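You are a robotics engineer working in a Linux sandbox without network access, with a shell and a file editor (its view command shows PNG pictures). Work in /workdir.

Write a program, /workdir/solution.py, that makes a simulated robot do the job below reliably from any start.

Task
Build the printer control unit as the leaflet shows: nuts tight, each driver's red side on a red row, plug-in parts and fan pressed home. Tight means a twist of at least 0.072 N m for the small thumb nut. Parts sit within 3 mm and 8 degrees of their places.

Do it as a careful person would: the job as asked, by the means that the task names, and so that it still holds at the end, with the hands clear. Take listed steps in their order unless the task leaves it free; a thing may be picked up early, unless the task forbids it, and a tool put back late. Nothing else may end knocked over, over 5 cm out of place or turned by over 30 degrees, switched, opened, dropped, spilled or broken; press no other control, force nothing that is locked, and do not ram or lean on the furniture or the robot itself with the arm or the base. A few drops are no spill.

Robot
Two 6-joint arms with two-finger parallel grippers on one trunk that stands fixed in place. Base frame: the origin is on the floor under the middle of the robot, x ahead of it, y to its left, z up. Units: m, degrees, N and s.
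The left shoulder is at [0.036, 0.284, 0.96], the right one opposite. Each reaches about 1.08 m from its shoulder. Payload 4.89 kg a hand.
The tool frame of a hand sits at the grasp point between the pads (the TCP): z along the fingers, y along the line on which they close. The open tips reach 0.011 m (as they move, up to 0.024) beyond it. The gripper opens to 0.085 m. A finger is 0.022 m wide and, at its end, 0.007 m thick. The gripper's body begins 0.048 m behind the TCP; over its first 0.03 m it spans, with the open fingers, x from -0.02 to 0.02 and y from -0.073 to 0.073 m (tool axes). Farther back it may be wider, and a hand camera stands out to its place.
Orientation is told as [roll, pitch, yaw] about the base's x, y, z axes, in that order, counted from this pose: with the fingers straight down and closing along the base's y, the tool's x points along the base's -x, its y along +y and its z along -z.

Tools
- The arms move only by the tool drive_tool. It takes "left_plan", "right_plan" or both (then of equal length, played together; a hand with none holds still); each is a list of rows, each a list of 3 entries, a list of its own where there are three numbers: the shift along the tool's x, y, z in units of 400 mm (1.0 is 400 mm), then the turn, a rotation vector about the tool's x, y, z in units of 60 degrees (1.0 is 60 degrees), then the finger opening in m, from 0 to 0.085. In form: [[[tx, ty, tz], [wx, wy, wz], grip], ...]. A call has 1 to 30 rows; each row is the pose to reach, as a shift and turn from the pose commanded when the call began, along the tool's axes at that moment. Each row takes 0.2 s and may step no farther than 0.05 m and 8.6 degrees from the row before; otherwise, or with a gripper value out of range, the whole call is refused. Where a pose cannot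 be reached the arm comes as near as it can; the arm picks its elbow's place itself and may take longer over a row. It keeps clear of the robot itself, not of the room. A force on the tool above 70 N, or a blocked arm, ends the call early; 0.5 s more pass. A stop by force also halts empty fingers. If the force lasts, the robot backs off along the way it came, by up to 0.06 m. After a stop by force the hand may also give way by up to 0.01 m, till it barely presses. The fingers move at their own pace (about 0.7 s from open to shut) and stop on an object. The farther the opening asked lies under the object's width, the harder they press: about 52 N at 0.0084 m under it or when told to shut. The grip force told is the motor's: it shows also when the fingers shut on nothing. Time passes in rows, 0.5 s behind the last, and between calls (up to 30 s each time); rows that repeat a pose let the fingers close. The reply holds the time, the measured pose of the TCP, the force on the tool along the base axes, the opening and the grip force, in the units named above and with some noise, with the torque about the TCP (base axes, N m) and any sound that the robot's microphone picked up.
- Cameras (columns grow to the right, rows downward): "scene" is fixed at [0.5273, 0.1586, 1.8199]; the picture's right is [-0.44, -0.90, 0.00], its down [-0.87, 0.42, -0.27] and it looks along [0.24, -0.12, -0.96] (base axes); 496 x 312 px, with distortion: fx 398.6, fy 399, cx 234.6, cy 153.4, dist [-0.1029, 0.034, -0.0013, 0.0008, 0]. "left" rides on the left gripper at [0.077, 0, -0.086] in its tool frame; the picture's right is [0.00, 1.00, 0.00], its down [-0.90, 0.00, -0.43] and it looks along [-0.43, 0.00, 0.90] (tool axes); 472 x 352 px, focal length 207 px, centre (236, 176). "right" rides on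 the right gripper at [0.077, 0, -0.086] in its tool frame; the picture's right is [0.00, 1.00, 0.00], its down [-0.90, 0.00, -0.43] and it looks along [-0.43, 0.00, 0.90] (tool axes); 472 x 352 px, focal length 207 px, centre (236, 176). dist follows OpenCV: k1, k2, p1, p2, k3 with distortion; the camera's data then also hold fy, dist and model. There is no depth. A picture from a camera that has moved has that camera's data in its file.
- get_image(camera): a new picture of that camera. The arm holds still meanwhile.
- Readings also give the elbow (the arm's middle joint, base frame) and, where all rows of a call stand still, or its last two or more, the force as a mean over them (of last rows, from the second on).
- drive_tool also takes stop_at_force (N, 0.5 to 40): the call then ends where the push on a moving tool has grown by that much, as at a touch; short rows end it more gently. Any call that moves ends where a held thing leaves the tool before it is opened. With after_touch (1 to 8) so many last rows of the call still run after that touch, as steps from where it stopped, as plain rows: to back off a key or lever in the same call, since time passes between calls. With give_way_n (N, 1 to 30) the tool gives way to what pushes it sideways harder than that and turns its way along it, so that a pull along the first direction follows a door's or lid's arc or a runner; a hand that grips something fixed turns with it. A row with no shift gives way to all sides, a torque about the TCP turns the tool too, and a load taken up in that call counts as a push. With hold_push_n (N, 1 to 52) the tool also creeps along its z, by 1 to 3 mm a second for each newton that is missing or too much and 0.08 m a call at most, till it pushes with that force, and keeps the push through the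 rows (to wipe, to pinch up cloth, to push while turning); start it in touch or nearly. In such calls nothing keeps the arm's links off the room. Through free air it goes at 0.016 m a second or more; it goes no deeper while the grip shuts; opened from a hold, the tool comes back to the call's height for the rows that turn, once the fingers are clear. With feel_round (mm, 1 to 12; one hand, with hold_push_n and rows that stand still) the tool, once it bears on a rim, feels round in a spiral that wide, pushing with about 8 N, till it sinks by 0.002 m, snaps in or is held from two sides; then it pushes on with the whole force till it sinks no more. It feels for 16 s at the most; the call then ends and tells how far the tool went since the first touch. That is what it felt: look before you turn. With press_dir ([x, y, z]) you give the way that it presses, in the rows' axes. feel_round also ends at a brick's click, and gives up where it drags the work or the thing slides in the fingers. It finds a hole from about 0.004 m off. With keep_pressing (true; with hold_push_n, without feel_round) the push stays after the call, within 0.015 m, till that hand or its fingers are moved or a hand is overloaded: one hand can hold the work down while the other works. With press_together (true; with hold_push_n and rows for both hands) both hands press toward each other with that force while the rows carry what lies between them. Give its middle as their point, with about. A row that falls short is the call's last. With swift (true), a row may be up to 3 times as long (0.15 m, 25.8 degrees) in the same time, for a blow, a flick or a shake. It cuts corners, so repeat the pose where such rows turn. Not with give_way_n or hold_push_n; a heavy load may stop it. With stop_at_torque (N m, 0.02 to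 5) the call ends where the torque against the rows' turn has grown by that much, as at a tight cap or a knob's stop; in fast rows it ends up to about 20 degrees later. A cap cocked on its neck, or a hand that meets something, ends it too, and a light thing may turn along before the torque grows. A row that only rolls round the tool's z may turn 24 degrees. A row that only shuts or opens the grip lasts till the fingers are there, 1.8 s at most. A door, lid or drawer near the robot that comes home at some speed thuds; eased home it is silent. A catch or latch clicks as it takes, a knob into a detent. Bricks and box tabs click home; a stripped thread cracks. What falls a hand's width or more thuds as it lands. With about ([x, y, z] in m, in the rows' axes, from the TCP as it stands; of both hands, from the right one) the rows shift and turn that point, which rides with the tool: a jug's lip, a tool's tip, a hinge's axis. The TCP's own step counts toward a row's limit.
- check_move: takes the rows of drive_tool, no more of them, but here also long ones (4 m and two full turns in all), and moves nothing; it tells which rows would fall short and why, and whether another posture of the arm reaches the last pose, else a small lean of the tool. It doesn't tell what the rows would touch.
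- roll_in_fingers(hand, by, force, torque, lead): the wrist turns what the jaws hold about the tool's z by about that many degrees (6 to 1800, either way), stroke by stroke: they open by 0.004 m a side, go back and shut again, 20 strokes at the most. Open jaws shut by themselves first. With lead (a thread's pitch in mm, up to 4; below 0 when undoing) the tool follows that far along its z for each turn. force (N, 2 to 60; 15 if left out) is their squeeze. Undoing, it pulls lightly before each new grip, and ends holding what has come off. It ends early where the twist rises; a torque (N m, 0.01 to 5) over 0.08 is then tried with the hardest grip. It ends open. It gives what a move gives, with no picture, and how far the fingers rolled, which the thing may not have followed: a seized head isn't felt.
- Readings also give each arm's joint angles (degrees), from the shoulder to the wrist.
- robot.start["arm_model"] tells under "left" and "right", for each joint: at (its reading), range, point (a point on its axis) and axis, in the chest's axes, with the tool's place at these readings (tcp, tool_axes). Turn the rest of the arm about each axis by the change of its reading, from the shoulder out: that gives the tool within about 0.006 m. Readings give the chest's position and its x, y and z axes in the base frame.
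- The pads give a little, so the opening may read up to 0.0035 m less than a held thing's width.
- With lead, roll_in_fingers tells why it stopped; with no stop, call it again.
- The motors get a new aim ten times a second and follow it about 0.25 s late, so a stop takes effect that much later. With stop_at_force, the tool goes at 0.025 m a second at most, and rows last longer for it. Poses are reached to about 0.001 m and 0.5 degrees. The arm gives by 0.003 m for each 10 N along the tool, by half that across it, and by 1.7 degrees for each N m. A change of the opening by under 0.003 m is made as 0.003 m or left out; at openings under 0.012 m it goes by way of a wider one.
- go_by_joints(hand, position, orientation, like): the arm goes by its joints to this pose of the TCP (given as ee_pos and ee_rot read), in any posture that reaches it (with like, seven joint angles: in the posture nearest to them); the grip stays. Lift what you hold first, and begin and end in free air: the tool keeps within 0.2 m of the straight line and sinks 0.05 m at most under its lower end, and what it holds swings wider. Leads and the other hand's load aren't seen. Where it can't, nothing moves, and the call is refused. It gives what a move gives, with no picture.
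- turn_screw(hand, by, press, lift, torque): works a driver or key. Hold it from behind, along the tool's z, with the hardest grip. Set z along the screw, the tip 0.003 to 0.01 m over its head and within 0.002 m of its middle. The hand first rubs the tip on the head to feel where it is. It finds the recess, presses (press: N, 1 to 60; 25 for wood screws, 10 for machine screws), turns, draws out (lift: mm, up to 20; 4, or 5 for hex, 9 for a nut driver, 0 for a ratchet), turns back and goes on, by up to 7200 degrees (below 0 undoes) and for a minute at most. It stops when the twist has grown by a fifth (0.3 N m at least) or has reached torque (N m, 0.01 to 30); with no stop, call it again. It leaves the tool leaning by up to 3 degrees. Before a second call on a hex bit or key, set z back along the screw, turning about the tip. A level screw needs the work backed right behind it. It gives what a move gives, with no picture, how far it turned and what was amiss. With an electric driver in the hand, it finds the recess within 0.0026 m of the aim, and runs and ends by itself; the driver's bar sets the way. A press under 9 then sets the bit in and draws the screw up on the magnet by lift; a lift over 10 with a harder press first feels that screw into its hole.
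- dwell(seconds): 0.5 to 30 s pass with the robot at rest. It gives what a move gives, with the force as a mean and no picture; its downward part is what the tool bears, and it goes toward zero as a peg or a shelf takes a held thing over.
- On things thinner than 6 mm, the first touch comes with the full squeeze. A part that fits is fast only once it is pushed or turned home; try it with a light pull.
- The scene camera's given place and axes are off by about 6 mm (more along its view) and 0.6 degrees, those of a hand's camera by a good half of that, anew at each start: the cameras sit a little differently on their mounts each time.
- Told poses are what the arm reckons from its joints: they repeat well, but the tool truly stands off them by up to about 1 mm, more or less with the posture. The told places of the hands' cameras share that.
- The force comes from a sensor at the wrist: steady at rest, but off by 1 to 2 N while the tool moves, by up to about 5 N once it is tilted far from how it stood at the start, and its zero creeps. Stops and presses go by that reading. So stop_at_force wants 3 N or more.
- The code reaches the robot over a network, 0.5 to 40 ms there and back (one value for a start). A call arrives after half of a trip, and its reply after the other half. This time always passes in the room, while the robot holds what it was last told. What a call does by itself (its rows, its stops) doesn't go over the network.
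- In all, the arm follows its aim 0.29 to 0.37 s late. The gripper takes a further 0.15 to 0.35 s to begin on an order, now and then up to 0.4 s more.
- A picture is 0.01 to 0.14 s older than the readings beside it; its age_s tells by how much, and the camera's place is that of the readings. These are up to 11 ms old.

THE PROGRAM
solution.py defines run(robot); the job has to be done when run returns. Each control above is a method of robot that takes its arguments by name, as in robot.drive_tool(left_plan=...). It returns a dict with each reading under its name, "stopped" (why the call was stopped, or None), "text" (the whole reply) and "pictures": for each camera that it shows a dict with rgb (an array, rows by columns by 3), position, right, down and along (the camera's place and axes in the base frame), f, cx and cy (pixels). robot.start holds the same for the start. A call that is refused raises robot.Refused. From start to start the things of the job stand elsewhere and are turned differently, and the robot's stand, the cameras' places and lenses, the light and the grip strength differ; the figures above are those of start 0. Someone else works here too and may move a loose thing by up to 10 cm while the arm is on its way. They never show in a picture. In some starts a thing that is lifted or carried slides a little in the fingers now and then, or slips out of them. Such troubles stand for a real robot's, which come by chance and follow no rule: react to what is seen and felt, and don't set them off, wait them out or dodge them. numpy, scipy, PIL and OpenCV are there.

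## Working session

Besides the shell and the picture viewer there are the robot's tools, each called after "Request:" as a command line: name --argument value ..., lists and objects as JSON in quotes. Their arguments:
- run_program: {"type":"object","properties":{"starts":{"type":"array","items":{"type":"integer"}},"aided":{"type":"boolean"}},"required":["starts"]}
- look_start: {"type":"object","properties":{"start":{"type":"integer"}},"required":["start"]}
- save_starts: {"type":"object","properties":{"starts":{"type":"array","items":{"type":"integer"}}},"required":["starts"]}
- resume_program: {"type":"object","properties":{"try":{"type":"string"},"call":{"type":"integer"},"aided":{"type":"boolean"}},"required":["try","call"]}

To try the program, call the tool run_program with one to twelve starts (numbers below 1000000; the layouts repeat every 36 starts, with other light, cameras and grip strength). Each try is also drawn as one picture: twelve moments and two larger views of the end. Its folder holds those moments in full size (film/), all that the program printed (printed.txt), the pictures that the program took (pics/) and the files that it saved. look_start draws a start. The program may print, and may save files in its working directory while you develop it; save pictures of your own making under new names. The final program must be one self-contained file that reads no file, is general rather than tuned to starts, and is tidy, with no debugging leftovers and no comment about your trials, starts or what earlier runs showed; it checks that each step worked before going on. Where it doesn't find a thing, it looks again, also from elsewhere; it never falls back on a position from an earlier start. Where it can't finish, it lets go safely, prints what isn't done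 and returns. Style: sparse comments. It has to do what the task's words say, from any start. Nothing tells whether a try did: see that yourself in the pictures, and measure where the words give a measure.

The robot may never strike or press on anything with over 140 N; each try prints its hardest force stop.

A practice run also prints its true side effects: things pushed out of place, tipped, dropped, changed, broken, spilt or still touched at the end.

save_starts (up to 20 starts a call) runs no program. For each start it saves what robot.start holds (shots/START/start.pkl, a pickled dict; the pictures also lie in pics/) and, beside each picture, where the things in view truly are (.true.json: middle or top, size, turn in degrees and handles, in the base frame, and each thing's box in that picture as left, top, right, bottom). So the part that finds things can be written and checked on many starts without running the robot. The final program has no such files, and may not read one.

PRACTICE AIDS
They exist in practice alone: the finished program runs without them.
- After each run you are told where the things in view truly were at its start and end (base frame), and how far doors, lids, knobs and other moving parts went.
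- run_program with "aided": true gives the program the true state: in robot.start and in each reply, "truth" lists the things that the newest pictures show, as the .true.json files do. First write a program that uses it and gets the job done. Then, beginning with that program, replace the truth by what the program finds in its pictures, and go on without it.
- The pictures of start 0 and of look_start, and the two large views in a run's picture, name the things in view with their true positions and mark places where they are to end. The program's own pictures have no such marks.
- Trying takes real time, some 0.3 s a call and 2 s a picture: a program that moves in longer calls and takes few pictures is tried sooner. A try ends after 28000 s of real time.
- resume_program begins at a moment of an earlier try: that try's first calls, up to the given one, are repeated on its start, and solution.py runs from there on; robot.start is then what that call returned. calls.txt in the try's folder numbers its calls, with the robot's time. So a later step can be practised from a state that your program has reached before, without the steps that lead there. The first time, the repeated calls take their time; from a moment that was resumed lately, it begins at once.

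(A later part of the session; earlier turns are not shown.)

```bash
cd /workdir && sed -n 274,392p dev/p8_job.py
```

```text
            for arm, T in poses if grippable else ():
                if arm.leeway(shifted(T, shift)) > 0 and all(scene.room(hand, shifted(T, step + Z * MM), [thing]) > 0.3 for step in steps):
                    yield arm, T, shift

    def draw_out(self, thing):
        """Slides a small part that the fingers cannot get round to a freer place; tells whether there was a way."""
        arm, T, shift = next(self.strokes(thing) if thing.shape.radius < 0.03 else iter(()), (None,) * 3)
        if not arm:
            return False
        self.travel(arm, above(T, 20), 0)
        self.scene.recent = []
        touched = arm.line(shifted(T, -Z * 3 * MM), step=3, rest=1, stop_at_force=3)
        NOTE('draw out', thing.kind, bool(touched), (arm.pose[:3, 3] - T[:3, 3]) / MM, shift / MM, T[:3, 2])
        if touched and arm.pose[2, 3] < T[2, 3] + 3 * MM:
            arm.line(shifted(arm.pose, shift), step=3, hold_push_n=4, press_dir=(-arm.pose[2, :3]).tolist(), stop_at_force=12)
            thing.pose, thing.views = shifted(thing.pose, (arm.pose[:3, 3] - T[:3, 3]) * (1, 1, 0)), []
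        arm.line(above(arm.pose, 25), step=8)
        return True

    def gauge(self, arm, nut, T, opening):
        """Tells by the width of a nut's upper end whether it stands upright, which a picture leaves unsure."""
        T = shifted(T, Z * max(nut.pose[2, 3] + (9.5 + fingertip(12)) * MM - T[2, 3], 0))
        self.travel(arm, above(T, 15), opening)
        arm.grip(opening)
        arm.span = 10
        if not arm.line(T, step=4, rest=1, stop_at_force=4):
            arm.shut()
        width = arm.width * arm.gripping
        NOTE('gauge', '%.1f' % width)
        arm.grip(opening)
        arm.line(above(T, 15), step=8)
        if 8 < width < 11:
            nut.pose, nut.felt = self.scene.weigh('nut', nut.pose @ END_OVER_END, nut.views[:1], False).pose, True
        elif width < 14:
            nut.failures, nut.views = nut.failures + 1, []
        return width >= 14

    def take(self, arm, thing, grasp, T, opening):
        scene, shut = self.scene, gripper(round(grasp.width))
        self.travel(arm, above(T, 18), opening)
        scene.recent = []
        arm.grip(opening)
        unloaded = arm.steady_force() if scene.on_caddy(thing) else None
        advance = fingertip(grasp.width) - fingertip(opening)
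        lowest = thing.kind not in LANDMARK and scene.height(shut, T) < scene.height(*thing.solid) + 1.3
        touched = arm.line(above(T, -(2.2 + advance) * lowest), step=4, rest=1, stop_at_force=4)
        early = -apply(inv(T), arm.pose[:3, 3])[2] / MM
        NOTE('descent', thing.kind, grasp.use, 'lowest', lowest, 'touched', bool(touched), 'early %.1f' % early, arm.force)
        if touched:
            arm.line(above(arm.pose, 0.8 + max(advance, 0)))
        hold = inv(T if touched and lowest and early < 1 else arm.pose) @ thing.pose
        arm.span = grasp.width
        if not touched or early < 2:
            arm.shut()
        NOTE('grip', 'width %.1f of %.1f' % (arm.width, grasp.width))
        if grasp.use == 'move' and arm.gripping and 2.5 < arm.width < grasp.width + 6:
            arm.span = arm.width
        if not arm.fitting:
            self.misses.append(T)
            arm.grip(opening)
            arm.line(above(T, 30), step=10)
            raise Setback('the fingers did not get hold of it')
        if thing.kind == 'relay' and abs(hold[1, 2]) < 0.3 and (arm.width > 15.5) != (abs(hold[1, 0]) > 0.7):
            NOTE('QUARTER')
            hold, arm.span = hold @ spin(Z, 90), arm.width
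        arm.held, arm.hold, arm.shaken = thing, hold, False
        if thing.kind != 'supply':
            scene.things.remove(thing)
            self.lift(arm, unloaded)
        return arm, grasp

    def lift(self, arm, unloaded):
        """Lifts what has just been gripped; leaves it if it sits fast or, judging by the unloaded force, brings more along."""
        start = arm.pose
        if self.scene.lodged(arm.held):
            self.work_loose(arm, unloaded)
        raised = shifted(arm.pose, Z * 9 * MM)
        stuck = arm.follow(straight(arm.pose, raised, 5) + straight(raised, above(raised, 18), 6), stop_at_force=6)
        stuck = stuck or np.linalg.norm(arm.force) > 7 or unloaded is not None and unloaded[2] - arm.steady_force()[2] > 1.1
        NOTE('lifted', stuck, unloaded, arm.force, arm.width) if unloaded is not None or stuck else 0
        if stuck and arm.gripping:
            self.misses.append(start)
            arm.line(start, step=3, stop_at_force=8)
            self.let_go(arm)
            raise Setback('it is stuck')
        self.check_grip(arm)

    def work_loose(self, arm, unloaded):
        """Rocks the gripped part up out of the caddy while the other hand holds that down."""
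        helper, part = self.other(arm), arm.pose @ arm.hold
        T = self.brace(helper, arm.pose, part)
        NOTE('brace', T is not None and T[:3, 3])
        if T is None:
            return
        self.reach_in(helper, above(shifted(T, Z * 12 * MM), 35), 0)
        helper.line(shifted(T, Z * 12 * MM), step=12, stop_at_force=6)
        helper.line(shifted(T, -Z * 4 * MM), step=4, stop_at_force=4)
        helper.follow([helper.pose] * 6, hold_push_n=30, press_dir=(-helper.pose[2, :3]).tolist(), keep_pressing=True)
        for rise in (5, 7, 8, 9, 9, 10, 10):
            path = [arm.pose]
            for lean in (ROCK, -ROCK) * 4 + (0,):
                path += straight(path[-1], shifted(part @ spin(X, lean), Z * rise * MM) @ inv(arm.hold), 2, 7)
            arm.follow(path[1:], stop_at_force=25)
            NOTE('rocked', rise, arm.force, helper.force, arm.width)
            if np.linalg.norm(arm.steady_force() - unloaded) < 2.5 or helper.force[2] < 10:
                break
        helper.ease_off()
        helper.line(shifted(above(helper.pose, 50), Z * 20 * MM), step=12)

    def brace(self, helper, tool, part):
        """A pose in which a hand's fingertips hold the caddy down while the other, at tool, rocks a part out; or None."""
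        scene, caddy, hand = self.scene, self.scene.one('caddy'), gripper(0)
        busy = [Thing('other', shifted(part @ spin(X, ROCK * side), Z * 7 * MM) @ inv(part) @ tool, gripper(20)) for side in BOTH]
        points = np.array(list(itertools.product(range(-65, 66, 13), (-3, 2), [5]))) * MM
        half, pull = caddy.shape.half[0, :2], apply(inv(caddy.pose), part[:3, 3])[:2]
        leverage = np.min([(half + side * points[:, :2]) / np.maximum(half + side * pull, MM) for side in BOTH], (0, 2))
        for point in apply(caddy.pose, points[np.argsort(-leverage)[:np.sum(leverage > 0.35)]]):
            outward = unit((point - SHOULDER * MIRROR[helper.hand]) * (1, 1, 0))
            for lean, swing, yaw in itertools.product((15, 25, 35), (0, -40, 40, -80, 80, -120, 120), range(0, 360, 45)):
```

```bash
cd /workdir && cat dev/p5_arm.py dev/p3_models.py
```

```text
# ---------------------------------------------------------------- arms

UPPER_ARM, FOREARM, SIDESTEP, WRIST, HAND = 0.425, 0.392, 0.134, 0.1, 0.242
SHOULDER = np.array([0.06, 0.42, 0.96])
JOINT_LOW = np.array([-165, -90, 13, -60, 14, -171])
JOINT_HIGH = np.array([165, 108, 160, 268, 165, 171])
YIELD, SWAY = 0.5 * MM, 0.17 * MM  # how far the arm gives per newton, along the tool and across it
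MIRROR = {'left': np.ones(3), 'right': np.array([1.0, -1.0, 1.0])}


class Setback(Exception):
    """A step did not go as planned and has to be taken up anew."""


class Missing(Setback):
    """A thing that is needed has to be searched for."""


class Moved(Setback):
    """The supply or the board has to be found anew."""


def joints(hand, T):
    """Joint angles for a tool pose."""
    x, z, p = (T[:3, k] * MIRROR[hand] for k in (0, 2, 3))
    w = p - HAND * z - SHOULDER
    pan = -np.arcsin(min(SIDESTEP / np.hypot(w[0], w[1]), 1)) - np.arctan2(w[1], w[0])
    ahead, side = np.array([np.cos(pan), -np.sin(pan), 0]), np.array([np.sin(pan), np.cos(pan), 0])
    n = unit(np.cross(z, side))
    w = w - WRIST * n
    bend = ((w @ ahead) ** 2 + w[2] ** 2 - UPPER_ARM ** 2 - FOREARM ** 2) / (2 * UPPER_ARM * FOREARM)
    elbow = np.arccos(np.clip(bend, -1, 1))
    lift = np.arctan2(w @ ahead, w[2]) - np.arctan2(FOREARM * np.sin(elbow), UPPER_ARM + FOREARM * bend)
    return np.array([pan, lift, elbow, lift + elbow - np.arctan2(-n[2], n @ ahead), np.arccos(-z @ side),
                     np.arctan2(np.cross(n, x) @ z, -n @ x)]) / DEG


def tool_pose(hand, q):
    pan, lift, elbow, pitch, swing, roll = q * DEG
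    ahead, side = np.array([np.cos(pan), -np.sin(pan), 0]), np.array([np.sin(pan), np.cos(pan), 0])
    n = ahead * np.cos(lift + elbow - pitch) - Z * np.sin(lift + elbow - pitch)
    z = np.cross(side, n) * np.sin(swing) - side * np.cos(swing)
    x = np.cross(z, n) * np.sin(roll) - n * np.cos(roll)
    p = SHOULDER - side * SIDESTEP + n * WRIST + z * HAND
    for length, angle in ((UPPER_ARM, lift), (FOREARM, lift + elbow)):
        p = p + length * (ahead * np.sin(angle) + Z * np.cos(angle))
    x, z, p = (v * MIRROR[hand] for v in (x, z, p))
    return frame(p, axes(np.cross(z, x), z))


def straight(A, B, step=40, turn=7.5):
    """Poses from just after A to B, at most step mm and turn degrees apart."""
    distance, angle = gap(A, B)
    count = max(int(np.ceil(max(distance / step, angle / turn))), 1)
    change = np.concatenate([B[:3, 3] - A[:3, 3], rotvec(B @ inv(A))])
    return [nudged(A, change * k / count) for k in range(1, count + 1)]


class Arm:
    """One arm with its gripper and camera. Openings are in mm."""

    def __init__(self, robot, hand, readings):
        self.robot, self.hand, self.readings = robot, hand, readings
        self.opening = min(self.width, 85)
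        self.mount = CAMERA
        self.held, self.hold, self.span, self.seen, self.shaken, self.snaps = None, None, 0, False, False, 0

    @property
    def pose(self):
        turn = Rotation.from_euler('xyz', self.readings[self.hand + '_ee_rot'], degrees=True)
        return frame(self.readings[self.hand + '_ee_pos'], turn.as_matrix() @ DOWN)

    @property
    def width(self):
        return self.readings[self.hand + '_grip_width'] / MM

    @property
    def force(self):
        return np.array(self.readings[self.hand + '_ft_force'])

    @property
    def gripping(self):
        return self.opening == 0 and self.width > 0.8

    @property
    def fitting(self):
        """Whether the fingers stand as far apart as the faces that they were to close on."""
        return self.gripping and self.span - 3.8 < self.width < self.span + 2.5

    def spans(self, point):
        """Whether the hand can work at a point from straight above."""
        return joints(self.hand, downward(point + Z * 0.03))[2] > JOINT_LOW[2] + 6

    def leeway(self, *poses):
        """How many degrees the joints stay inside their limits at these poses; negative where the wrist hangs low."""
        q = np.array([joints(self.hand, T) for T in poses])
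        wrist = WRIST * np.sin(q @ (0, DEG, DEG, -DEG, 0, 0)) - HAND * np.array([T[2, 2] for T in poses])
        return min((q - JOINT_LOW).min(), (JOINT_HIGH - q).min(), (wrist.min() - 0.125) / MM)

    def call(self, control, **arguments):
        try:
            reply = getattr(self.robot, control)(**arguments)
        except self.robot.Refused as refusal:
            raise Setback(f'{control} was refused: {refusal}')
        self.readings.update(reply)
        self.snaps += 'snap' in str(reply.get('heard'))
        return reply

    def follow(self, path, opening=None, **options):
        """Drives through the poses; returns why the arm stopped early, if it did."""
        self.opening = self.opening if opening is None else float(np.clip(opening, 0, 85))
        while path:
            back, rows = inv(self.pose), []
            for T in path[:30]:
                turn = rotvec(back @ T) / DEG
                if rows and np.linalg.norm(turn) > 160:
                    break
                rows.append([((back @ T)[:3, 3] / 0.4).tolist(), (turn / 60).tolist(), self.opening * MM])
            path = path[len(rows):]
            stopped = self.call('drive_tool', **{self.hand + '_plan': rows}, **options)['stopped']
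            if stopped:
                return stopped
        return None

    def line(self, T, opening=None, step=40, rest=0, **options):
        return self.follow(straight(self.pose, T, step) + [T] * rest, opening, **options)

    def settle(self, T):
        """Goes to a pose nearby as exactly as the arm can."""
        for _ in range(3):
            off = (self.pose[:3, 3] - T[:3, 3]) / MM
            if np.hypot(*off[:2]) < 0.5 and abs(off[2]) < 1 and gap(self.pose, T)[1] < 0.5:
                break
            self.line(T, step=5)

    def ease_off(self, aside=np.zeros(3)):
        """Takes the push off the tool without pulling."""
        for share in (1, 0, 0):
            if self.force[2] > 6:
                self.line(shifted(self.pose, Z * (self.force[2] - 1) * YIELD - aside * share), step=8)

    def feel(self, force, radius):
        self.follow([self.pose] * 3, hold_push_n=force, press_dir=(-self.pose[2, :3]).tolist(), feel_round=radius)
        self.ease_off()

    def press(self, forces):
        """Presses down, harder each time, until it snaps. The arm bends sideways under load, which is made up for."""
        snaps, aside = self.snaps, np.zeros(3)
        for force in forces:
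            if self.snaps == snaps:
                step = self.force * (1, 1, 0) * SWAY
                aside = aside + step
                if force > 52:
                    self.line(shifted(self.pose, step - Z * (force - self.force[2]) * 0.4 * MM), step=2, rest=3)
                else:
                    self.follow([shifted(self.pose, step)] * 8, hold_push_n=force, press_dir=(-self.pose[2, :3]).tolist())
                NOTE('   press', force, self.force, self.snaps - snaps, round(self.pose[2, 3] / MM, 1))
        self.ease_off(aside)

    def steady_force(self):
        self.follow([self.pose] * 5)
        return np.array(self.readings.get(self.hand + '_mean force', self.force))

    def caught(self):
        """Whether the held part resists a small move to either side, as it does on a stud or in a socket."""
        forces = []
        for step in (1.4, -2.8, 1.4):
            self.line(self.pose @ frame(Y * step * MM), rest=1)
            forces.append(self.force @ self.pose[:3, 1])
        NOTE('   caught', np.round(forces, 1), self.force[2])
        return forces[1] - forces[0] > 3 + 1.2 * max(self.force[2], 0)

    def grip(self, opening):
        self.follow([self.pose], opening)

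    def shut(self):
        """Closes the fingers hard, but in small steps; at full speed they would jolt the arm where they ride up a thin edge."""
        openings = np.arange(self.opening - 3.2, max(self.span - 4, 6.5), -3.2).tolist()
        for _ in range(4):
            rows = [[[0, 0, 0], [0, 0, 0], opening * MM] for opening in openings + [0]]
            stopped = self.call('drive_tool', **{self.hand + '_plan': rows})['stopped']
            self.opening, openings = self.width if stopped else 0, [3.5]
            if stopped or self.readings[self.hand + '_grasp_force'] > 30:
                break
            NOTE('weak grip', self.readings[self.hand + '_grasp_force'])

    def look(self):
        return View(self.robot.get_image(camera=self.hand)['pictures'][self.hand], self)


# ---------------------------------------------------------------- the things of the job (mm)

BOTH = (-1, 1)
STUDS = [(79 * i, 19 * j) for i in BOTH for j in BOTH]
DECK, BLOCK_TOP, STUD_TOP, STANDOFF_TOP, PCB_TOP, SOCKET_TOP = 36, 44, 56, 12, 1.6, 9.7
SOCKETS = {
    'driver': [(x, 14.5) for x in (-39, -13, 13, 39)], 'red fuse': [(-50, -15)], 'blue fuse': [(-27, -15)],
    'plug': [(27, -17), (51, -17)], 'relay': [(0, -17)]}


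def mark(colour, x, y, sx, sy, z, trust=1.0, sides=4):
    return box(colour, x, y, sx, sy, z - 0.1, z + 0.02, trust=trust, sides=sides)


def supply_solids():
    yield box('case', 0, 0, 215, 115, 0, 31, trust=0.15)
    yield box('deck', 0, 0, 207.5, 109, 31, DECK, trust=0.3)
    yield mark('gold', -60, -45, 40.4, 12.4, DECK)
    for j in BOTH:
        yield box('orange', 0, 44 * j, 40.2, 12, DECK, BLOCK_TOP)
        yield mark('hole', 0, 44 * j, 30.3, 3.2, BLOCK_TOP, 0.3)
    for x, y in STUDS:
        yield rod('steel', x, y, 3.6, DECK, STUD_TOP)


def board_solids():
    top = SOCKET_TOP
    yield box('pcb', 0, 0, 180, 56, 0, PCB_TOP, trust=0.5)
    yield mark('yellow', 0, -26.85, 140.8, 2.5, PCB_TOP)
    for x, y in STUDS:
        yield mark('gold', x, y, 11.5, 11.5, PCB_TOP, sides=28)
    for x, y in SOCKETS['driver']:
        yield box('red', x - 6.35, y, 4.7, 22.5, PCB_TOP, top)
        yield box('black', x + 2.35, y, 12.6, 22.5, PCB_TOP, top - 0.05, trust=0.5)
    for colour in ('red', 'blue'):
        x, y = SOCKETS[colour + ' fuse'][0]
        yield box(colour, x, y, 9.3, 20.9, PCB_TOP, top)
        yield mark('hole', x, y, 1.55, 14.6, top)
    x, y = SOCKETS['relay'][0]
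    yield box('yellow', x, y, 17.5, 15, PCB_TOP, top)
    for i in BOTH:
        yield mark('hole', x + 4 * i, y, 1.5, 6.6, top)
    for x, y in SOCKETS['plug']:
        yield box('green', x, y, 11.3, 15.5, PCB_TOP, top)
        yield mark('hole', x, y, 6.5, 11.1, top)


def driver_solids():
    yield box('blue', 0, 0, 9.4, 14.2, 4.6, 16)
    yield box('pale', 0, 0, 10.2, 20.3, 2.5, 4.5, trust=0.3)
    for i, colour in zip(BOTH, ('red', 'black')):
        yield box(colour, 6.35 * i, 0, 2.55, 20.5, 0, 4.6)
        yield box('pins', 6.35 * i, 0, 0.64, 18.4, -6, 0, trust=0)


def fuse_solids(colour):
    yield box(colour, 0, 0, 3.9, 18.3, 0, 10.2, 0.2)
    yield box(colour, 0, 0, 5.2, 19.2, 10.2, 12.5, 0.2)
    for j in BOTH:
        yield box('steel', 0, 4.65 * j, 0.7, 5.3, -6.3, 0, trust=0.5)


def relay_solids():
    yield box('yellow', 0, 0, 16.2, 14.8, 2, 20.2, 0.3)
    yield box('black', 0, 0, 16.1, 14.6, 0, 2)
    for i in BOTH:
        yield box('steel', 4 * i, 0, 0.8, 6, -7, 0, trust=0.2)


def plug_solids():
    yield box('green', 0, 0, 12.1, 15.9, 0, 13.9, 0.2)
    yield box('green', 0, 0, 5.8, 10.8, -7.1, 0)
    for j in BOTH:
        yield box('dull', 0, 3.8 * j, 12.2, 3.9, 2.9, 7.8, trust=0.6)
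        yield mark('pale', 0, 3.75 * j, 5.7, 5.7, 13.9, 0.5, 28)


def fan_solids():
    yield box('orange', 0, 0, 44, 93.8, 35.9, 40.1)
    yield box('black', 0, 0, 40, 40, 40.1, 50, trust=0.5)
    for j in BOTH:
        yield box('orange', 0, 44.15 * j, 44, 5.5, 0, 35.9)
        yield box('orange', 0, 44 * j, 30, 2.7, -6.9, 0)


def caddy_solids():
    yield box('case', 0, 0, 186, 88, 0, 5, trust=0)
    for x in (-66, -22, 22, 66):
        yield box('case', x, 26, 21.5, 26.5, 5, 12, trust=0)
        yield from (mark('hole', x + 6.35 * i, 26, 2.6, 19.5, 12) for i in BOTH)
    for x, sx, sy in ((-80, 13, 26), (-40, 13, 26), (0, 20.5, 20), (40, 15.5, 21), (80, 15.5, 21)):
        yield box('case', x, -26, sx, sy, 5, 12, trust=0)
    yield from (mark('hole', x, -26, 2.6, 15.5, 12) for x in (-80, -40))
    yield from (mark('hole', x, -26, 2.6, 7.5, 12) for x in (-4, 4))
    yield from (mark('hole', x, -26, 8, 12, 12) for x in (40, 80))


SHAPES = {kind: Shape(solids) for kind, solids in {
    'supply': supply_solids(), 'board': board_solids(), 'caddy': caddy_solids(), 'fan': fan_solids(),
    'driver': driver_solids(), 'relay': relay_solids(), 'plug': plug_solids(),
    'rest': [box('table', 0, 0, 122, 50, -12, 0, trust=0)], 'red fuse': fuse_solids('red'), 'blue fuse': fuse_solids('blue'),
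    'standoff': [rod('white', 0, 0, 12.9, 0, 12)] + [mark('hole', 0, 0, 4.8, 4.8, z, sides=28) for z in (0.08, 12)],
    'large nut': [rod('brass', 0, 0, 23, 4, 12), rod('brass', 0, 0, 14, 0, 4), mark('hole', 0, 0, 6, 6, 12, sides=28)],
    'nut': [rod('brass', 0, 0, 15.5, 4.3, 12), rod('brass', 0, 0, 10, 0, 4.3)]
    + [mark('hole', 0, 0, 4.6, 4.6, z, sides=28) for z in (0.08, 12)]}.items()}

SUSPECTS = {  # the loose things that a patch of colour may belong to
    'orange': ('fan',), 'blue': ('driver', 'blue fuse'), 'green': ('plug',), 'red': ('red fuse', 'driver'),
    'warm': ('relay', 'nut', 'large nut', 'driver'), 'bright': ('standoff',)}
RESTS = {  # the directions in a thing that can point up when it lies still, the likeliest first
    'supply': [Z], 'board': [Z], 'fan': [X, Y, Z, -Z], 'relay': [Y, X, -Z, Z], 'plug': [X, Y, -Z, Z],
    'driver': [unit(side - Z / 4) for side in (X, -X, Y, -Y)] + [unit(side + Z / 6) for side in (X, -X)] + [Z, -Z],
    'red fuse': [unit(X + Z / 20), Z], 'blue fuse': [unit(X + Z / 20), Z],
    'standoff': [Z, X], 'nut': [Z, -Z, X, unit(X + 0.62 * Z)], 'large nut': [Z]}
ROUND, FUSES, FIXTURES = ('standoff', 'nut', 'large nut'), ('red fuse', 'blue fuse'), ('supply', 'caddy', 'rest', 'other')
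STANDING = ROUND + ('board', 'fan')

CAMERA = frame([0.077, 0, -0.0863], axes(unit(np.array([-0.903, 0, -0.43])), unit(np.array([-0.43, 0, 0.903]))))


def fingertip(opening):
    """How far the fingertips lie beyond the TCP, in mm."""
    return np.sqrt(57.15 ** 2 - (opening / 2 - 6) ** 2) - 32.85


@functools.lru_cache(maxsize=200)
def gripper(opening):
    """The hand in its tool frame: rubber, plate and backing of each finger, the links, the body, the camera."""
    g, tip, solids = opening / 2, fingertip(opening) - 0.4, []
    reach = np.linspace(g + 30, 63 + g / 4, 3)
    for j in BOTH:
        solids += [box('black', 0, j * (g + 0.65), 22, 1.3, tip - 37.5, tip),
                   box('steel', 0, j * (g + 3.9), 22, 5.2, tip - 37.5, tip),
                   box('black', 0, j * (g + 9.65), 15, 6.3, tip - 37.5, tip - 6.8, trust=0.4),
                   box('black', 0, j * (g + 9), 28, 20, tip - 48, tip - 37.5, trust=0)]
        inner = np.linspace(g - 1, min(g, 14) + 5, 3)
        solids += [box('black', 0, j * (a + b) / 2, 39, b - a, tip - 62 - 19 * k, tip - 42 - 19 * k, trust=0)
                   for k, (a, b) in enumerate(zip(inner, reach))]
    return Shape(solids + [box('black', 0, 0, 44, 72, -80, -48, trust=0), box('black', 0, 0, 44, 130, -100, -75, trust=0),
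                           rod('black', 0, 0, 84, -290, -80, trust=0), box('black', 66, 0, 56, 32, -125, -91, trust=0)])
```

```bash
cd /workdir && cat dev/p9_build.py
```

```text
# ---------------------------------------------------------------- building the unit

class Slot:
    """A place for a part on the supply or the board. entry is how many mm above its seat the part first meets it."""

    def __init__(self, kind, base, x, y, z, entry):
        self.kind, self.base, self.offset, self.entry = kind, base, frame(np.array([x, y, z]) * MM), entry
        self.fit = {'standoff': 'loose', 'board': 'loose', 'nut': 'screw'}.get(kind, 'push')
        self.thing, self.arm, self.turn, self.snaps, self.done = None, None, 0, 0, False

    def seat(self, scene):
        return self.seats(scene)[self.turn]

    def seats(self, scene):
        seat = scene.one(self.base).pose @ self.offset
        return [seat @ frame(R=R) for R in turns(self.kind)] if self.kind not in KEYED else [seat]

    def point(self, site):
        """Where the slot will be with the supply at this site."""
        return apply(site, self.offset[:3, 3] + Z * (DECK + STANDOFF_TOP) * MM * (self.base == 'board'))


KEYED = ('board', 'driver')
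TWIST, PITCH = 0.13, 0.7
NUT_GRIP = 6  # mm from a nut's foot to the fingertips


def leaflet():
    """The slots in the order in which the leaflet fills them."""
    board = DECK + STANDOFF_TOP
    return [*(Slot('standoff', 'supply', x, y, DECK, STUD_TOP - DECK - 1.5) for x, y in STUDS),
            Slot('board', 'supply', 0, 0, board, STUD_TOP - board - 1.5),
            *(Slot('nut', 'supply', x, y, board + PCB_TOP, STUD_TOP - board - PCB_TOP - 0.9) for x, y in STUDS),
            *(Slot(kind, 'board', x, y, SOCKET_TOP, -SHAPES[kind].corners[:, 2].min() / MM)
              for kind in ('driver', *FUSES, 'plug', 'relay') for x, y in SOCKETS[kind]),
            Slot('fan', 'supply', 0, 0, BLOCK_TOP, 6.9)]


class Builder(Handler):
    def __init__(self, robot):
        super().__init__(robot)
        self.slots = leaflet()

    def setters(self, slot, site):
        """The arms that reach a slot with the supply at this site."""
        return [arm for arm in self.arms if arm.spans(slot.point(site) + Z * (SHAPES[slot.kind].corners[:, 2].max() + 0.03))]

    def pickers(self, kind, setters):
        """The arms that should take a part from the table so that one of the setters gets it."""
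        return setters if kind in ROUND + ('board',) else [self.other(arm) for arm in setters]

    def lane(self, site, points):
        """How many mm points lie outside the ground that the supply needs, on its way and at the site."""
        supply = self.scene.one('supply')
        local, way = (apply(inv(supply.pose), p)[..., :2] for p in (points, site[:3, 3]))
        outside = [np.linalg.norm(np.maximum(np.abs(local - way * t) - supply.shape.half[0, :2], 0), axis=-1)
                   for t in np.linspace(0, 1, 12)]
        return np.min(outside, 0) / MM, outside[-1] / MM

    def in_the_way(self, site):
        def blocks(thing):
            points = apply(thing.pose, thing.shape.corners if thing.shape.radius < 0.03 else thing.shape.dots[::9])
            (passing, staying), (now, _) = self.lane(site, points), self.lane(self.scene.one('supply').pose, points)
            return (passing < np.minimum(now - 1, 6)).any() or staying.min() < (5 if thing.kind in FIXTURES else 18)

        return [thing for thing in self.scene.things if not thing.placed and blocks(thing)]

    def choose_site(self):
        """Where the supply should stand so that the hands reach all slots, with the least clearing and carrying."""
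        scene, supply, options = self.scene, self.scene.one('supply'), []
        for way in itertools.product(np.arange(0, -0.27, -0.015), np.arange(-0.24, 0.25, 0.015), [0]):
            site = shifted(supply.pose, way)
            if (apply(site, supply.shape.corners)[:, 0].min() < scene.front - 5 * MM
                    or max(slot.point(site)[0] for slot in self.slots) > scene.back - 0.105):
                continue
            pickers = [self.pickers(slot.kind, self.setters(slot, site)) for slot in self.slots]
            if all(pickers):
                options.append((6 * np.linalg.norm(way), site, pickers))
        reach = {thing: [arm for arm in self.arms if arm.spans(thing.centre)] for thing in scene.things}
        best = (np.inf, None)
        for cost, site, pickers in sorted(options, key=lambda option: option[0]):
            blocking = self.in_the_way(site) if cost < best[0] else [supply]
            if not any(thing.kind in FIXTURES + ('board', 'large nut') for thing in blocking):
                for slot, arms in zip(self.slots, pickers):
                    cost += 0.1 * (len(arms) == 1) + np.mean([thing in blocking or not set(arms) & set(reach[thing])
                                                              for thing in scene.loose(slot.kind)] or 0)
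                best = min(best, (cost, site), key=lambda option: option[0])
        return best[1]

    def draw_supply(self, site):
        scene, supply = self.scene, self.scene.one('supply')

        def uses(arm, thing, grasp, T):
            end = shifted(T, site[:3, 3] - supply.pose[:3, 3])
            return 0 if arm.leeway(end, above(end, 40)) > 0 else None

        arm, _ = self.pick(lambda: [supply], uses)
        arm.line(shifted(arm.pose, (site[:3, 3] - supply.pose[:3, 3]) * (1, 1, 0)), step=5, rest=1, stop_at_force=35)
        NOTE('dragged', arm.force, arm.width)
        self.let_go(arm, back=45)
        arm.grip(85)
        scene.review(arm.look(), supply)

    def position_supply(self):
        """Clears a lane and draws the supply to where both hands can work on it, if there is such a place."""
        site = self.choose_site()
        if site is None:
            return
        NOTE('site', site[:3, 3], [t.kind for t in self.in_the_way(site)])
        for _ in range(14):
            if self.in_the_way(site):
                self.clear(site)
        if self.in_the_way(site):
            raise Setback('the way for the supply is not clear')
        if gap(site, self.scene.one('supply').pose)[0] > 5:
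            self.draw_supply(site)

    def clear(self, site):
        def keep_out(points):
            passing, staying = self.lane(site, points)
            return np.minimum(passing + 15, staying - 12) * (passing > 18)

        def pickers(thing):
            return self.pickers(thing.kind, self.setters(next(slot for slot in self.slots if slot.kind == thing.kind), site))

        def uses(arm, thing, grasp, T):
            place = self.resting_place(arm, thing, inv(T) @ thing.pose, grasp.width, pickers(thing), keep_out)
            return None if place is None else 0

        arm, _ = self.pick(lambda: [thing for thing in self.in_the_way(site) if thing.kind in FROM_ABOVE], uses)
        self.put_down(arm, pickers(arm.held), keep_out)

    def berth(self, arm, slot, tool, width):
        """The cost and the number of the best seat for a part held with the tool so; or None."""
        options, now = [], joints(arm.hand, arm.pose)[5]
        for k, seat in enumerate(slot.seats(self.scene)):
            T = seat @ tool
            if arm.leeway(T, shifted(T, Z * 0.04)) > 0:
                roll = joints(arm.hand, T)[5]
                options.append((abs(roll) / 200 + abs(roll - now) / 400, k, T))
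        best, strays = (np.inf,), [thing for thing in self.scene.loose(slot.kind) if thing.perched(self.scene)] * (not arm.held)
        for cost, k, T in sorted(options, key=lambda option: option[0]):
            if cost < best[0]:
                room = min(self.scene.room(gripper(round(width + margin)), above(T, margin / 4), strays) for margin in (0, 5))
                best = min(best, (cost + 0.5 * max(2 - room, 0), k)) if room > 0.2 else best
        return best if len(best) > 1 else None

    def fetch(self, slot):
        """Gets a part for the slot into a hand that can set it in."""
        @functools.lru_cache(maxsize=None)
        def takers(arm):
            found = [(self.berth(arm, slot, grasp.tool, grasp.width), grasp) for grasp in top_grasps(slot.kind)
                     if grasp.tool[2, 2] < -0.999 and (slot.kind not in ROUND or abs(grasp.tool[0, 1]) > 0.999)]
            return [(berth[0], grasp) for berth, grasp in found if berth]

        def direct(arm, grasp, tool):
            if grasp.use == 'set':
                berth = self.berth(arm, slot, tool, grasp.width)
                return berth and berth[0]
            return 0 if grasp.use == 'pass' and takers(self.other(arm)) else None

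        def uses(arm, thing, grasp, T):
            cost = direct(arm, grasp, inv(thing.pose) @ T)
            if cost is None and self.resting_place(arm, thing, inv(T) @ thing.pose, grasp.width, pickers, use=direct) is not None:
                return 3 * (grasp.use != 'move')
            return 5 if cost is None and self.scene.lodged(thing) else cost

        pickers = self.pickers(slot.kind, [arm for arm in self.arms if takers(arm)])
        if not pickers:
            raise Setback('neither hand can get at its place')
        for _ in range(6):
            arm, grasp = self.pick(lambda: self.scene.loose(slot.kind), uses)
            if direct(arm, grasp, inv(arm.hold)) is None:
                self.put_down(arm, pickers, use=direct)
            elif grasp.use == 'set':
                return arm
            else:
                return self.hand_over(arm, takers(self.other(arm)))
        raise Setback('it could not be brought within reach')

    def sight(self, arm, slot):
        """Measures the slot's base, and the part in the fingers, in one picture."""
        view, scene = arm.look(), self.scene
        held = [(arm.held.shape, view.tool @ arm.hold)] if arm.held else []
        bases = sorted((base for base in scene.all(*LANDMARK) if base.placed), key=lambda base: base.kind != slot.base)
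        if not any(scene.locate(base, view, held) for base in bases):
            raise Moved('the unit is not where it was')
        NOTE(DEBUG[-1])
        if arm.held and (arm.held.kind not in FUSES or arm.shaken):
            self.measure_hold(arm, view)

    def hover(self, arm, slot, choose):
        """The tool pose that holds the part just above its slot, on the seat chosen before or on the best one now."""
        berth = self.berth(arm, slot, inv(arm.hold), arm.span)
        if not berth:
            raise Setback('it cannot be set in as it is held')
        slot.turn = berth[1] if choose else slot.turn
        return shifted(slot.seat(self.scene) @ inv(arm.hold), Z * (slot.entry + 3) * MM)

    def aim(self, arm, slot):
        """Brings the held part to just above its slot."""
        for attempt in range(6):
            hover = self.hover(arm, slot, attempt == 0)
            off, turned = gap(arm.pose, hover)
            if attempt == 0 or off > 12 or turned > 8:
                self.travel(arm, shifted(hover, Z * 7 * MM))
            else:
                if off < 1.2 and turned < 1.5:
                    return
                if arm.line(hover, step=5, rest=1, stop_at_force=6):
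                    raise Setback('it touches something above its place')
            self.sight(arm, slot)
        raise Setback('it does not keep still in the fingers')

    def rise(self, arm, slot):
        """How many mm the held part stands above its seat."""
        return ((arm.pose @ arm.hold)[2, 3] - slot.seat(self.scene)[2, 3]) / MM

    def touch(self, arm, slot, aside=0.0):
        """Lowers the held part until it bears, so many mm beside its seat; gives its height over the seat."""
        T = slot.seat(self.scene) @ inv(arm.hold) @ frame(Y * aside * MM)
        if self.rise(arm, slot) < slot.entry + 1:
            arm.line(shifted(arm.pose, Z * 4 * MM), step=4)
        arm.settle(shifted(T, Z * (slot.entry + 3) * MM))
        arm.line(shifted(T, -Z * 1.5 * MM), step=2, rest=1, stop_at_force=5)
        self.check_grip(arm)
        NOTE('touch', slot.kind, aside, 'rise %.1f' % self.rise(arm, slot), (apply(inv(T), arm.pose[:3, 3])[:2] / MM).round(1))
        return self.rise(arm, slot)

    def slip_on(self, arm, slot, radius):
        """Lowers a part over its studs, feeling for them if it bears on their tips; tells whether it went on."""
        def on():
            return self.rise(arm, slot) < 2 if slot.fit == 'loose' else 1.4 < self.rise(arm, slot) < slot.entry + 2 and arm.caught()

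        self.touch(arm, slot)
        if not on():
            arm.feel(8, radius)
            NOTE('  felt: rise %.1f' % self.rise(arm, slot))
            self.check_grip(arm)
            return on()
        return True

    def press_in(self, arm, slot, radius):
        """Pushes a plug-in part into its socket; tells whether it went in.

        A first touch on the rim tells how far the part is from the camera, which a picture leaves unsure.
        """
        hand, snaps = gripper(round(arm.span)), arm.snaps
        aside = max((-2.2, 2.2), key=lambda y: self.scene.room(hand, arm.pose @ frame(np.array([0, y, 3]) * MM)))
        error = self.touch(arm, slot, aside) - slot.entry
        if error > -3 or not arm.caught():
            part = arm.pose @ arm.hold
            sight = part[:3, 3] - (arm.pose @ arm.mount)[:3, 3] if arm.seen else Z
            arm.hold = inv(arm.pose) @ shifted(part, -sight / sight[2] * np.clip(error, -4, 4) * MM)
            if abs(error) > 4:
                return False
            self.touch(arm, slot)
        if self.rise(arm, slot) < slot.entry - 0.6:
            arm.press((25,))
        if arm.snaps == snaps:
            arm.feel(25, radius)
            NOTE('  felt: rise %.1f' % self.rise(arm, slot))
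        rise = self.rise(arm, slot)
        entered = arm.snaps > snaps or rise < slot.entry - 0.8 or rise < slot.entry + 0.5 and arm.caught()
        if entered and arm.snaps == snaps:
            arm.press((25, 50, 52))
            NOTE('  pushed: rise %.1f' % self.rise(arm, slot), arm.force)
        self.check_grip(arm)
        if arm.snaps > snaps or entered and self.rise(arm, slot) < slot.entry - 0.8 and arm.caught():
            return True
        slid = np.clip(min(rise, slot.entry) - self.rise(arm, slot), -3, 3)
        arm.hold, arm.shaken = inv(arm.pose) @ shifted(arm.pose @ arm.hold, Z * slid * MM), arm.shaken or entered
        return False

    def insert(self, arm, slot):
        for radius in (2, 3, 4):
            if slot.kind in FUSES or slot.fit == 'push' and radius > 2:
                self.inspect(arm, self.hover(arm, slot, True)[:3, :3])
            self.aim(arm, slot)
            if (self.press_in if slot.fit == 'push' else self.slip_on)(arm, slot, radius):
                return
            held_fast = arm.line(shifted(arm.pose, Z * max(slot.entry + 6 - self.rise(arm, slot), 4) * MM), step=3, stop_at_force=arm.force[2] + 8)
            self.check_grip(arm)
            if held_fast:
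                NOTE('held fast')
                return
        raise Setback('it does not go in')

    def upright(self, arm, slot, height, opening):
        """The tool straight over a slot, turned much as it is now, with the fingertips so many mm above the seat."""
        point = apply(slot.seat(self.scene), Z * (height + fingertip(opening)) * MM)
        return frame(point, Rotation.align_vectors([-Z], [arm.pose[:3, 2]])[0].as_matrix() @ arm.pose[:3, :3])

    def probe(self, arm, slot):
        """Touches the part in a slot with shut fingers, presses a plug-in part home, and gives its height over the seat."""
        T = self.upright(arm, slot, SHAPES[slot.kind].corners[:, 2].max() / MM, 0)
        clear = shifted(T, Z * (slot.entry + 7) * MM)
        arm.line(shifted(arm.pose, Z * max(clear[2, 3] - arm.pose[2, 3], 0)), step=8)
        arm.line(clear, 0, step=8, rest=4)
        touched = arm.line(shifted(T, -Z * 6 * MM), step=3, rest=1, stop_at_force=4)
        rise = (arm.pose[2, 3] - T[2, 3]) / MM if touched and arm.pose[2, 3] > T[2, 3] - 3 * MM else np.inf
        NOTE('probe', slot.kind, '%.1f' % rise)
        if slot.fit == 'push' and rise < slot.entry + 1.5:
            arm.press((25, 50) if rise < 2 else (25, 50, 52, 62))
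            rise = (arm.pose[2, 3] - T[2, 3]) / MM
            NOTE('pressed', '%.1f' % rise, arm.force)
        arm.line(clear, step=8)
        return rise

    def roll(self, arm, slot, by, height=None):
        """Rolls the nut in a slot between the fingers, and gives why they stopped early.

        The fingers find the nut's middle, so the unit's known place is moved along with them.
        """
        if height:
            arm.line(self.upright(arm, slot, height, 16), 24, step=4, rest=1, stop_at_force=6)
        torque, lead = (TWIST, PITCH) if by > 0 else (3 * TWIST, -PITCH)
        reply = arm.call('roll_in_fingers', hand=arm.hand, by=by, force=15, torque=torque, lead=lead)
        arm.opening = arm.width
        supply, off = self.scene.one('supply'), (arm.pose[:3, 3] - slot.seat(self.scene)[:3, 3]) * (1, 1, 0)
        self.scene.shift(supply, shifted(supply.pose, off))
        NOTE('rolled', reply['fingers rolled'], reply['stopped'], (off / MM).round(1), 'z %.1f' % (arm.pose[2, 3] / MM))
        return reply['stopped']

    def tighten(self, arm, slot):
        """Turns a nut until it won't turn, and gives its height over the seat then; infinite if it is not there."""
        self.roll(arm, slot, 360)
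        for count in range(9):
            if self.roll(arm, slot, 1050, NUT_GRIP + 0.5) or count % 4 == 3:
                rise = self.probe(arm, slot)
                if np.isinf(rise):
                    return rise
                arm.line(self.upright(arm, slot, 22 + rise, 16), 24, step=8, rest=3)
                if 'twist' in str(self.roll(arm, slot, 90, NUT_GRIP + rise)):
                    return rise
        return slot.entry

    def unscrew(self, arm, slot):
        """Takes a nut that has not come down off its stud again."""
        for _ in range(4):
            self.roll(arm, slot, -900)
            arm.shut()
            if not arm.line(shifted(arm.pose, Z * 15 * MM), step=3, stop_at_force=6):
                arm.held, arm.hold, arm.span = slot.thing, inv(self.upright(arm, slot, NUT_GRIP, 16)) @ slot.seat(self.scene), 15.6
                return
            arm.grip(24)
        raise Setback('a nut binds on its stud')

    def fill(self, slot):
        """Gets a part into a slot and home, or goes on with the one that is there."""
        scene = self.scene
        if slot.thing:
            self.travel(slot.arm, self.upright(slot.arm, slot, slot.thing.shape.corners[:, 2].max() / MM + 15, 0), 25)
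            self.sight(slot.arm, slot)
            if slot.fit == 'screw':
                slot.arm.line(self.upright(slot.arm, slot, NUT_GRIP, 16), step=4, rest=1, stop_at_force=6)
        else:
            if not any(arm.spans(slot.point(scene.one('supply').pose)) for arm in self.arms):
                self.position_supply()
            slot.arm = self.fetch(slot)
            slot.snaps = slot.arm.snaps
            self.insert(slot.arm, slot)
            slot.thing = self.let_go(slot.arm, 6, 0 if slot.fit == 'screw' else 12)
            slot.thing.pose, slot.thing.placed = slot.seat(scene), True
        arm, thing = slot.arm, slot.thing
        rise = 0 if slot.fit == 'loose' else (self.tighten if slot.fit == 'screw' else self.probe)(arm, slot)
        slot.done = rise < (1.8 if slot.fit == 'screw' else 2.5 if arm.snaps > slot.snaps else 1)
        if slot.done:
            return
        if slot.fit == 'screw' and np.isfinite(rise):
            self.unscrew(arm, slot)
        slot.thing, thing.placed = None, False
        if arm.held or np.isinf(rise):
            scene.things.remove(thing)
        else:
            thing.pose = shifted(thing.pose, Z * rise * MM)
        if np.isinf(rise):
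            self.search(slot.kind, thing.centre, 0.1)
        raise Setback('it is not home')

    def recover(self):
        """Frees the hands after a setback, and looks for what they have lost."""
        lost = []
        if not self.scene.sides:
            return
        for arm in self.arms:
            if arm.held:
                arm.grip(0)
        for arm in sorted(self.arms, key=lambda arm: bool(arm.held and arm.gripping)):
            if arm.held and arm.held.kind == 'supply':
                self.let_go(arm)
            elif arm.held and arm.gripping:
                with contextlib.suppress(Setback):
                    self.put_down(arm, self.arms)
            if arm.held and arm.gripping:
                self.set_free(arm, self.scene.height(arm.held.shape, arm.pose @ arm.hold) + 5)
            elif arm.held:
                lost.append((arm.held.kind, arm.pose[:3, 3]))
                arm.held = None
            if self.room(arm, arm.pose, arm.opening) < 25:
                arm.line(above(arm.pose, 30), step=10)
        for kind, point in lost:
            NOTE('lost', kind)
            if kind != 'board':
                self.search(kind, point, 0.15)
        if not self.scene.one('board'):
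            self.survey()

    def withdraw(self):
        self.recover()
        for arm in self.arms if self.scene.sides else ():
            self.park(arm)

    def attempt(self, step, kind=None):
        """Carries out a step, taking it up again after setbacks; gives the last one if it cannot be done."""
        setback = None
        for count in range(9):
            try:
                if setback:
                    self.recover()
                if self.scene.sides and (isinstance(setback, Moved) or count == 5):
                    self.survey()
                if isinstance(setback, Missing) and kind:
                    self.search(kind, self.scene.one('supply').centre, 1)
                return step()
            except Exception as caught:
                setback = caught
                NOTE('SETBACK', kind, repr(caught), traceback.extract_tb(caught.__traceback__)[-1].name, '' if isinstance(caught, Setback) else traceback.format_exc(limit=-3))
        return setback


def run(robot):
    builder = Builder(robot)
    setback = builder.attempt(builder.survey) or builder.attempt(builder.position_supply)
    for slot in builder.slots:
        setback = setback or builder.attempt(functools.partial(builder.fill, slot), slot.kind)
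    if builder.attempt(builder.withdraw):
        print('The hands could not be drawn clear.')
    if setback:
        print(f'Stopped: {setback}. Not done:', ', '.join(slot.kind for slot in builder.slots if not slot.done))
    else:
        print('The control unit is built.')
```

```bash
cd /workdir && cat dev/g11.py; cat dev/g10.py; cat dev/g5.py; cat dev/p7_grasps.py; cat tools/build.sh
```

```text
def run(robot):
    w=Builder(Counting(robot)); WORLD.append(w); restore(w); sc=w.scene; arm=w.arms[1]
    try:
        sc.things=[t for t in sc.things if not(t.kind=='nut' and t.centre[0]<0.69)]
        w.look_at(np.array([0.781,-0.319,0.736]))
        nuts=sorted(sc.loose('nut'),key=lambda t:np.linalg.norm(t.centre-(0.781,-0.319,0.736)))[:2]
        for nut in nuts:
            w.look_at(nut.centre,nut)
            for yaw in range(0,360,15):
                T=downward(nut.centre*(1,1,0)+Z*(sc.table+(6+fingertip(14))*MM),yaw)
                if arm.leeway(T)>10 and sc.room(gripper(24),T,[nut])>3: break
            w.travel(arm,above(T,25),24); out=[]
            for h in (4,6,7,8,9,10,11):
                S=above(T,h-6); arm.grip(22); arm.line(S,step=4,rest=2,stop_at_force=4); z=arm.pose[2,3]; s=f'h{(z-sc.table)/MM-fingertip(14):.1f}'
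                for o in (17.5,14,8.5):
                    arm.grip(o); s+=f" {arm.width:.1f}/{arm.readings['right_grasp_force']:.0f}/{(arm.pose[2,3]-z)/MM:.1f}"
                    if o==14 and arm.width>15: break
                out.append(s)
            arm.grip(24); arm.line(above(T,30))
            print(nut.centre,nut.pose[2,2],'\n'+'\n'.join(out))
    except Exception: traceback.print_exc(limit=-2)
LIMIT[0]=14; PLAN=[5,5,0,5,5,0,5,5]
def run(robot):
    w=Builder(Counting(robot)); WORLD.append(w); rng=np.random.default_rng(3); sc=w.scene
    try:
        w.attempt(w.survey); w.attempt(w.position_supply); checkpoint(w,'placed')
        real=sc.loose; keep={}
        for k in ('nut','standoff'):
            ts=sorted(real(k),key=lambda t:-sc.room(t.shape,t.pose,[t])); keep[k]=[t.centre for t in ts[1:]]
        sc.loose=lambda k:[t for t in real(k) if all(np.linalg.norm(t.centre-c)>0.012 for c in keep.get(k,[]))]
        for n,i in enumerate(PLAN*2):
            if n>=12: break
            slot=w.slots[i]; NOTE('=== cycle',n,slot.kind,[(t.centre.round(3).tolist(),round(float(t.pose[2,2]),2)) for t in sc.loose(slot.kind)]); got=[]
            r=w.attempt(lambda:got.append(w.fetch(slot)),slot.kind)
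            if r: NOTE('FAILED',r); continue
            arm=got[0]; arm.look(); NOTE('GOT',arm.width)
            points,free,far=w.spots(arm.pose[:3,3])
            for k in np.argsort(6*ramp(free,70,0)+far/150+8*ramp(points[:,0]-sc.front,0.16,0.08)):
                T=downward(points[k]+Z*rng.uniform(0.055,0.075),rng.uniform(0,360),rng.uniform(40,55))
                if arm.leeway(T)>5 and w.room(arm,T,30)>15: break
            w.travel(arm,T); P=arm.pose@arm.hold; arm.grip(30); arm.held=None; arm.line(above(arm.pose,30))
            w.search(slot.kind,P[:3,3],0.15)
    except End: pass
    except Exception: traceback.print_exc(limit=-2)
    finally: save(); print(sum('SETBACK' in n for n in NOTES),'setbacks')
LIMIT[0]=16; _run,_fill,_init,_pos=run,Builder.fill,Builder.__init__,Builder.position_supply
def _i(s,r): _init(s,r); WORLD.append(s)
def _f(s,slot):
    i=s.slots.index(slot); NOTE('=== slot',i,slot.kind); _fill(s,slot); checkpoint(s,str(i))
def _p(s): _pos(s); checkpoint(s,'placed')
Builder.__init__,Builder.fill,Builder.position_supply=_i,_f,_p
def run(robot):
    try: _run(Counting(robot))
    except End: print('ended by limit')
    finally: save(); print(sum('SETBACK' in n for n in NOTES),'setbacks; done',sum(s.done for s in WORLD[0].slots))
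# ---------------------------------------------------------------- grasps (mm, in the part's frame)

PAD, ROCK = 11, 10
FROM_ABOVE = {  # closing axis, width, and where the fingertips end; held so, a part can be set in
    'standoff': [(X, 12.9, (0, 0, 2)), (X, 12.9, (0, 0, 7.5))], 'nut': [(X, 15.6, (0, 0, 6)), (X, 15.6, (0, 0, 8.5))],
    'board': [(Y, 56, (0, 0, -3)), (X, 17.5, (0, -17, 3))], 'driver': [(X, 9.4, (0, 0, 8))],
    'plug': [(Y, 15.9, (0, 0, 7.5)), (X, 12.1, (0, 0, 7.5))], 'relay': [(Y, 14.8, (0, 0, 10.5)), (X, 16.2, (0, 0, 10.5))],
    'supply': [(axis, width, (0, 44 * j, DECK + 1.5)) for axis, width in ((Y, 12), (X, 40.2)) for j in BOTH],
    'fan': [(Y, 40, (0, 0, 41)), (X, 44, (0, 0, 34))], **dict.fromkeys(FUSES, [(X, 5.2, (0, 0, 7))])}
FROM_SIDE = {  # closing axis, width, way of approach, fingertips; held so, a part's top is free for the other hand
    'driver': [(Y, 20.5, X, (7, 0, -5.5)), (X, 15.25, Y, (0, 9.5, -5.5))],
    'plug': [(Y, 15.9, X, (5.5, 0, -6)), (X, 12.1, Y, (0, 7.5, -6))],
    'relay': [(X, 16.2, Y, (0, 7, -3)), (Y, 14.8, X, (7.5, 0, -3))],
    'fan': [(Y, 5.5, X, (6, 44.15 * j, 18)) for j in BOTH] + [(X, 44, Y, (0, -22, 18))],
    **dict.fromkeys(FUSES, [(Y, 18.3, unit(X - Z / 16), (2, 0, -6.5)), (X, 3.9, Y, (0, 8.5, -6.5))])}


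class Grasp:
    """A tool pose in a part's frame. Its use is 'set', 'pass' to the other hand, or only to 'move' the part."""

    def __init__(self, use, width, closing, approach, tip, lean=0, cost=0.0):
        self.use, self.width, self.cost = use, width, cost + abs(lean) / 30
        shift = PAD * lean / 45
        rise = (PAD - abs(shift)) * abs(np.sin(lean * DEG))
        self.tool = (frame((np.array(tip) - approach * rise) * MM, axes(closing, approach)) @ spin(Y, lean)
                     @ frame(np.array([shift, 0, -fingertip(width)]) * MM))


def turns(kind):
    """The turns about its own axis after which a part's faces lie as before."""
    return [rot(Z * yaw * DEG) for yaw in range(0, 360, 15 if kind in ROUND else 180)]


@functools.lru_cache
def top_grasps(kind):
    leans = (0, -10, 10, -20, 20) if kind in ('supply', 'board', 'standoff') else (0,)
    return [Grasp('set', width, R @ closing, -Z, tip, lean, 0.4 * rank)
            for rank, (closing, width, tip) in enumerate(FROM_ABOVE[kind]) for R in turns(kind) for lean in leans]


@functools.lru_cache
def side_grasps(kind):
    return [Grasp('pass', width, R @ unit(np.cross(Z, approach)), R @ approach, R @ tip, cost=1)
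            for _, width, approach, tip in FROM_SIDE.get(kind, ()) for R in turns(kind)]


def turning_grasps(thing):
    """Slanting grasps that let one hand give a fallen round part a quarter turn: from its head to its side, or from there to its foot."""
    up = thing.pose[2, 2]
    if thing.kind not in ROUND or up > 0.9:
        return []
    width = FROM_ABOVE[thing.kind][0][1]
    approach, tip = (X + Z, (4.5, 0, 3.4)) if up < -0.7 else (X - Z, (width / 2 - 8.6, 0, 6))
    return [Grasp('move', width, R @ Y, R @ unit(approach), R @ tip, cost=0.5) for R in turns(thing.kind)
            if abs(R[:, 1] @ thing.pose[2, :3]) < 0.14]


def good_grasps(thing):
    return top_grasps(thing.kind) + side_grasps(thing.kind) + turning_grasps(thing)


def usual_grasps(thing):
    return good_grasps(thing) + loose_grasps(thing)


def loose_grasps(thing):
    """Grasps across any pair of upright faces, upright or leaning."""
    shape, down = thing.shape, -thing.pose[2, :3]
    if thing.kind in LANDMARK:
        return []
    if thing.kind == 'fan':
        pinches = [(Y, 5.5, np.array([0, 44.15 * j, 18])) for j in BOTH] + [(X, 44, np.array([0, 0, 38]))]
    else:
        pinches = [(axis, 2 * shape.extent @ axis / MM, shape.centre / MM) for axis in (X, Y, Z)]
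    grasps = []
    for (closing, width, middle), R in itertools.product(pinches, turns(thing.kind)):
        if abs(R @ closing @ down) < 0.55 and width < 60:
            closing = R @ closing * (1 if abs(closing[2]) < 1 else np.sign(R[0, 0]) or 1)
            approach = unit(down - closing * (closing @ down))
            depth = min(((shape.corners / MM - middle) @ down).max() - 0.8, 8)
            grasps += [Grasp('move', width, closing, approach, middle + approach * depth, lean, 3)
                       for lean in (0, -12, 12, -24, 24, -36, 36, -45, 45)]
    return grasps


def awkward_grasps(thing):
    """Grasps from any side and off the middle of the pads, for a part that lies hemmed in."""
    dots, down, grasps = thing.shape.dots / MM, -thing.pose[2, :3], []
    if thing.shape.radius > 0.03:
        return grasps
    square = np.eye(3)[np.abs(down).argmin()]
    depth = max((dots @ down).max() - 0.8, (dots @ down).min() + 4)
    for yaw in range(0, 360, 15):
        closing = rot(down * yaw * DEG) @ unit(square - down * (square @ down))
        along = np.cross(closing, down)
        ends = (dots @ closing).min(), (dots @ closing).max()
        contacts = [dots[np.abs(dots @ closing - end) < 1.5] @ along for end in ends]
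        first, last = max(x.min() for x in contacts) + 4 - PAD, min(x.max() for x in contacts) - 4 + PAD
        skew = 0 if thing.kind in ROUND and abs(down[2]) > 0.9 else abs((yaw + 45) % 90 - 45)
        for offset in np.linspace(first, last, 5) if first < last else ():
            tip = closing * np.mean(ends) + along * offset + down * depth
            cost = 4 + skew / 25 + abs(offset - (first + last) / 2) / 10
            grasps += [Grasp('move', ends[1] - ends[0], closing, down, tip, lean, cost) for lean in (0, -12, 12, -24, 24, -36, 36)]
    return grasps


def bite(shape, tool, width):
    """How many mm the part's faces reach up between the pads."""
    x, y, z = apply(inv(tool), shape.dots).T / MM
    tip = fingertip(width)
    return min(tip - z[(np.abs(x) < PAD - 0.5) & (np.abs(side * y - width / 2) < 1.2)].min(initial=tip) for side in BOTH)


def above(T, mm):
    """The tool pose drawn back along the fingers."""
    return T @ frame(-Z * mm * MM)


#!/bin/bash
cd /workdir; cat dev/p[1-9]_*.py > solution.py; for f in "$@"; do cat dev/$f.py >> solution.py; done; python3 -m py_compile solution.py && wc -l solution.py
```

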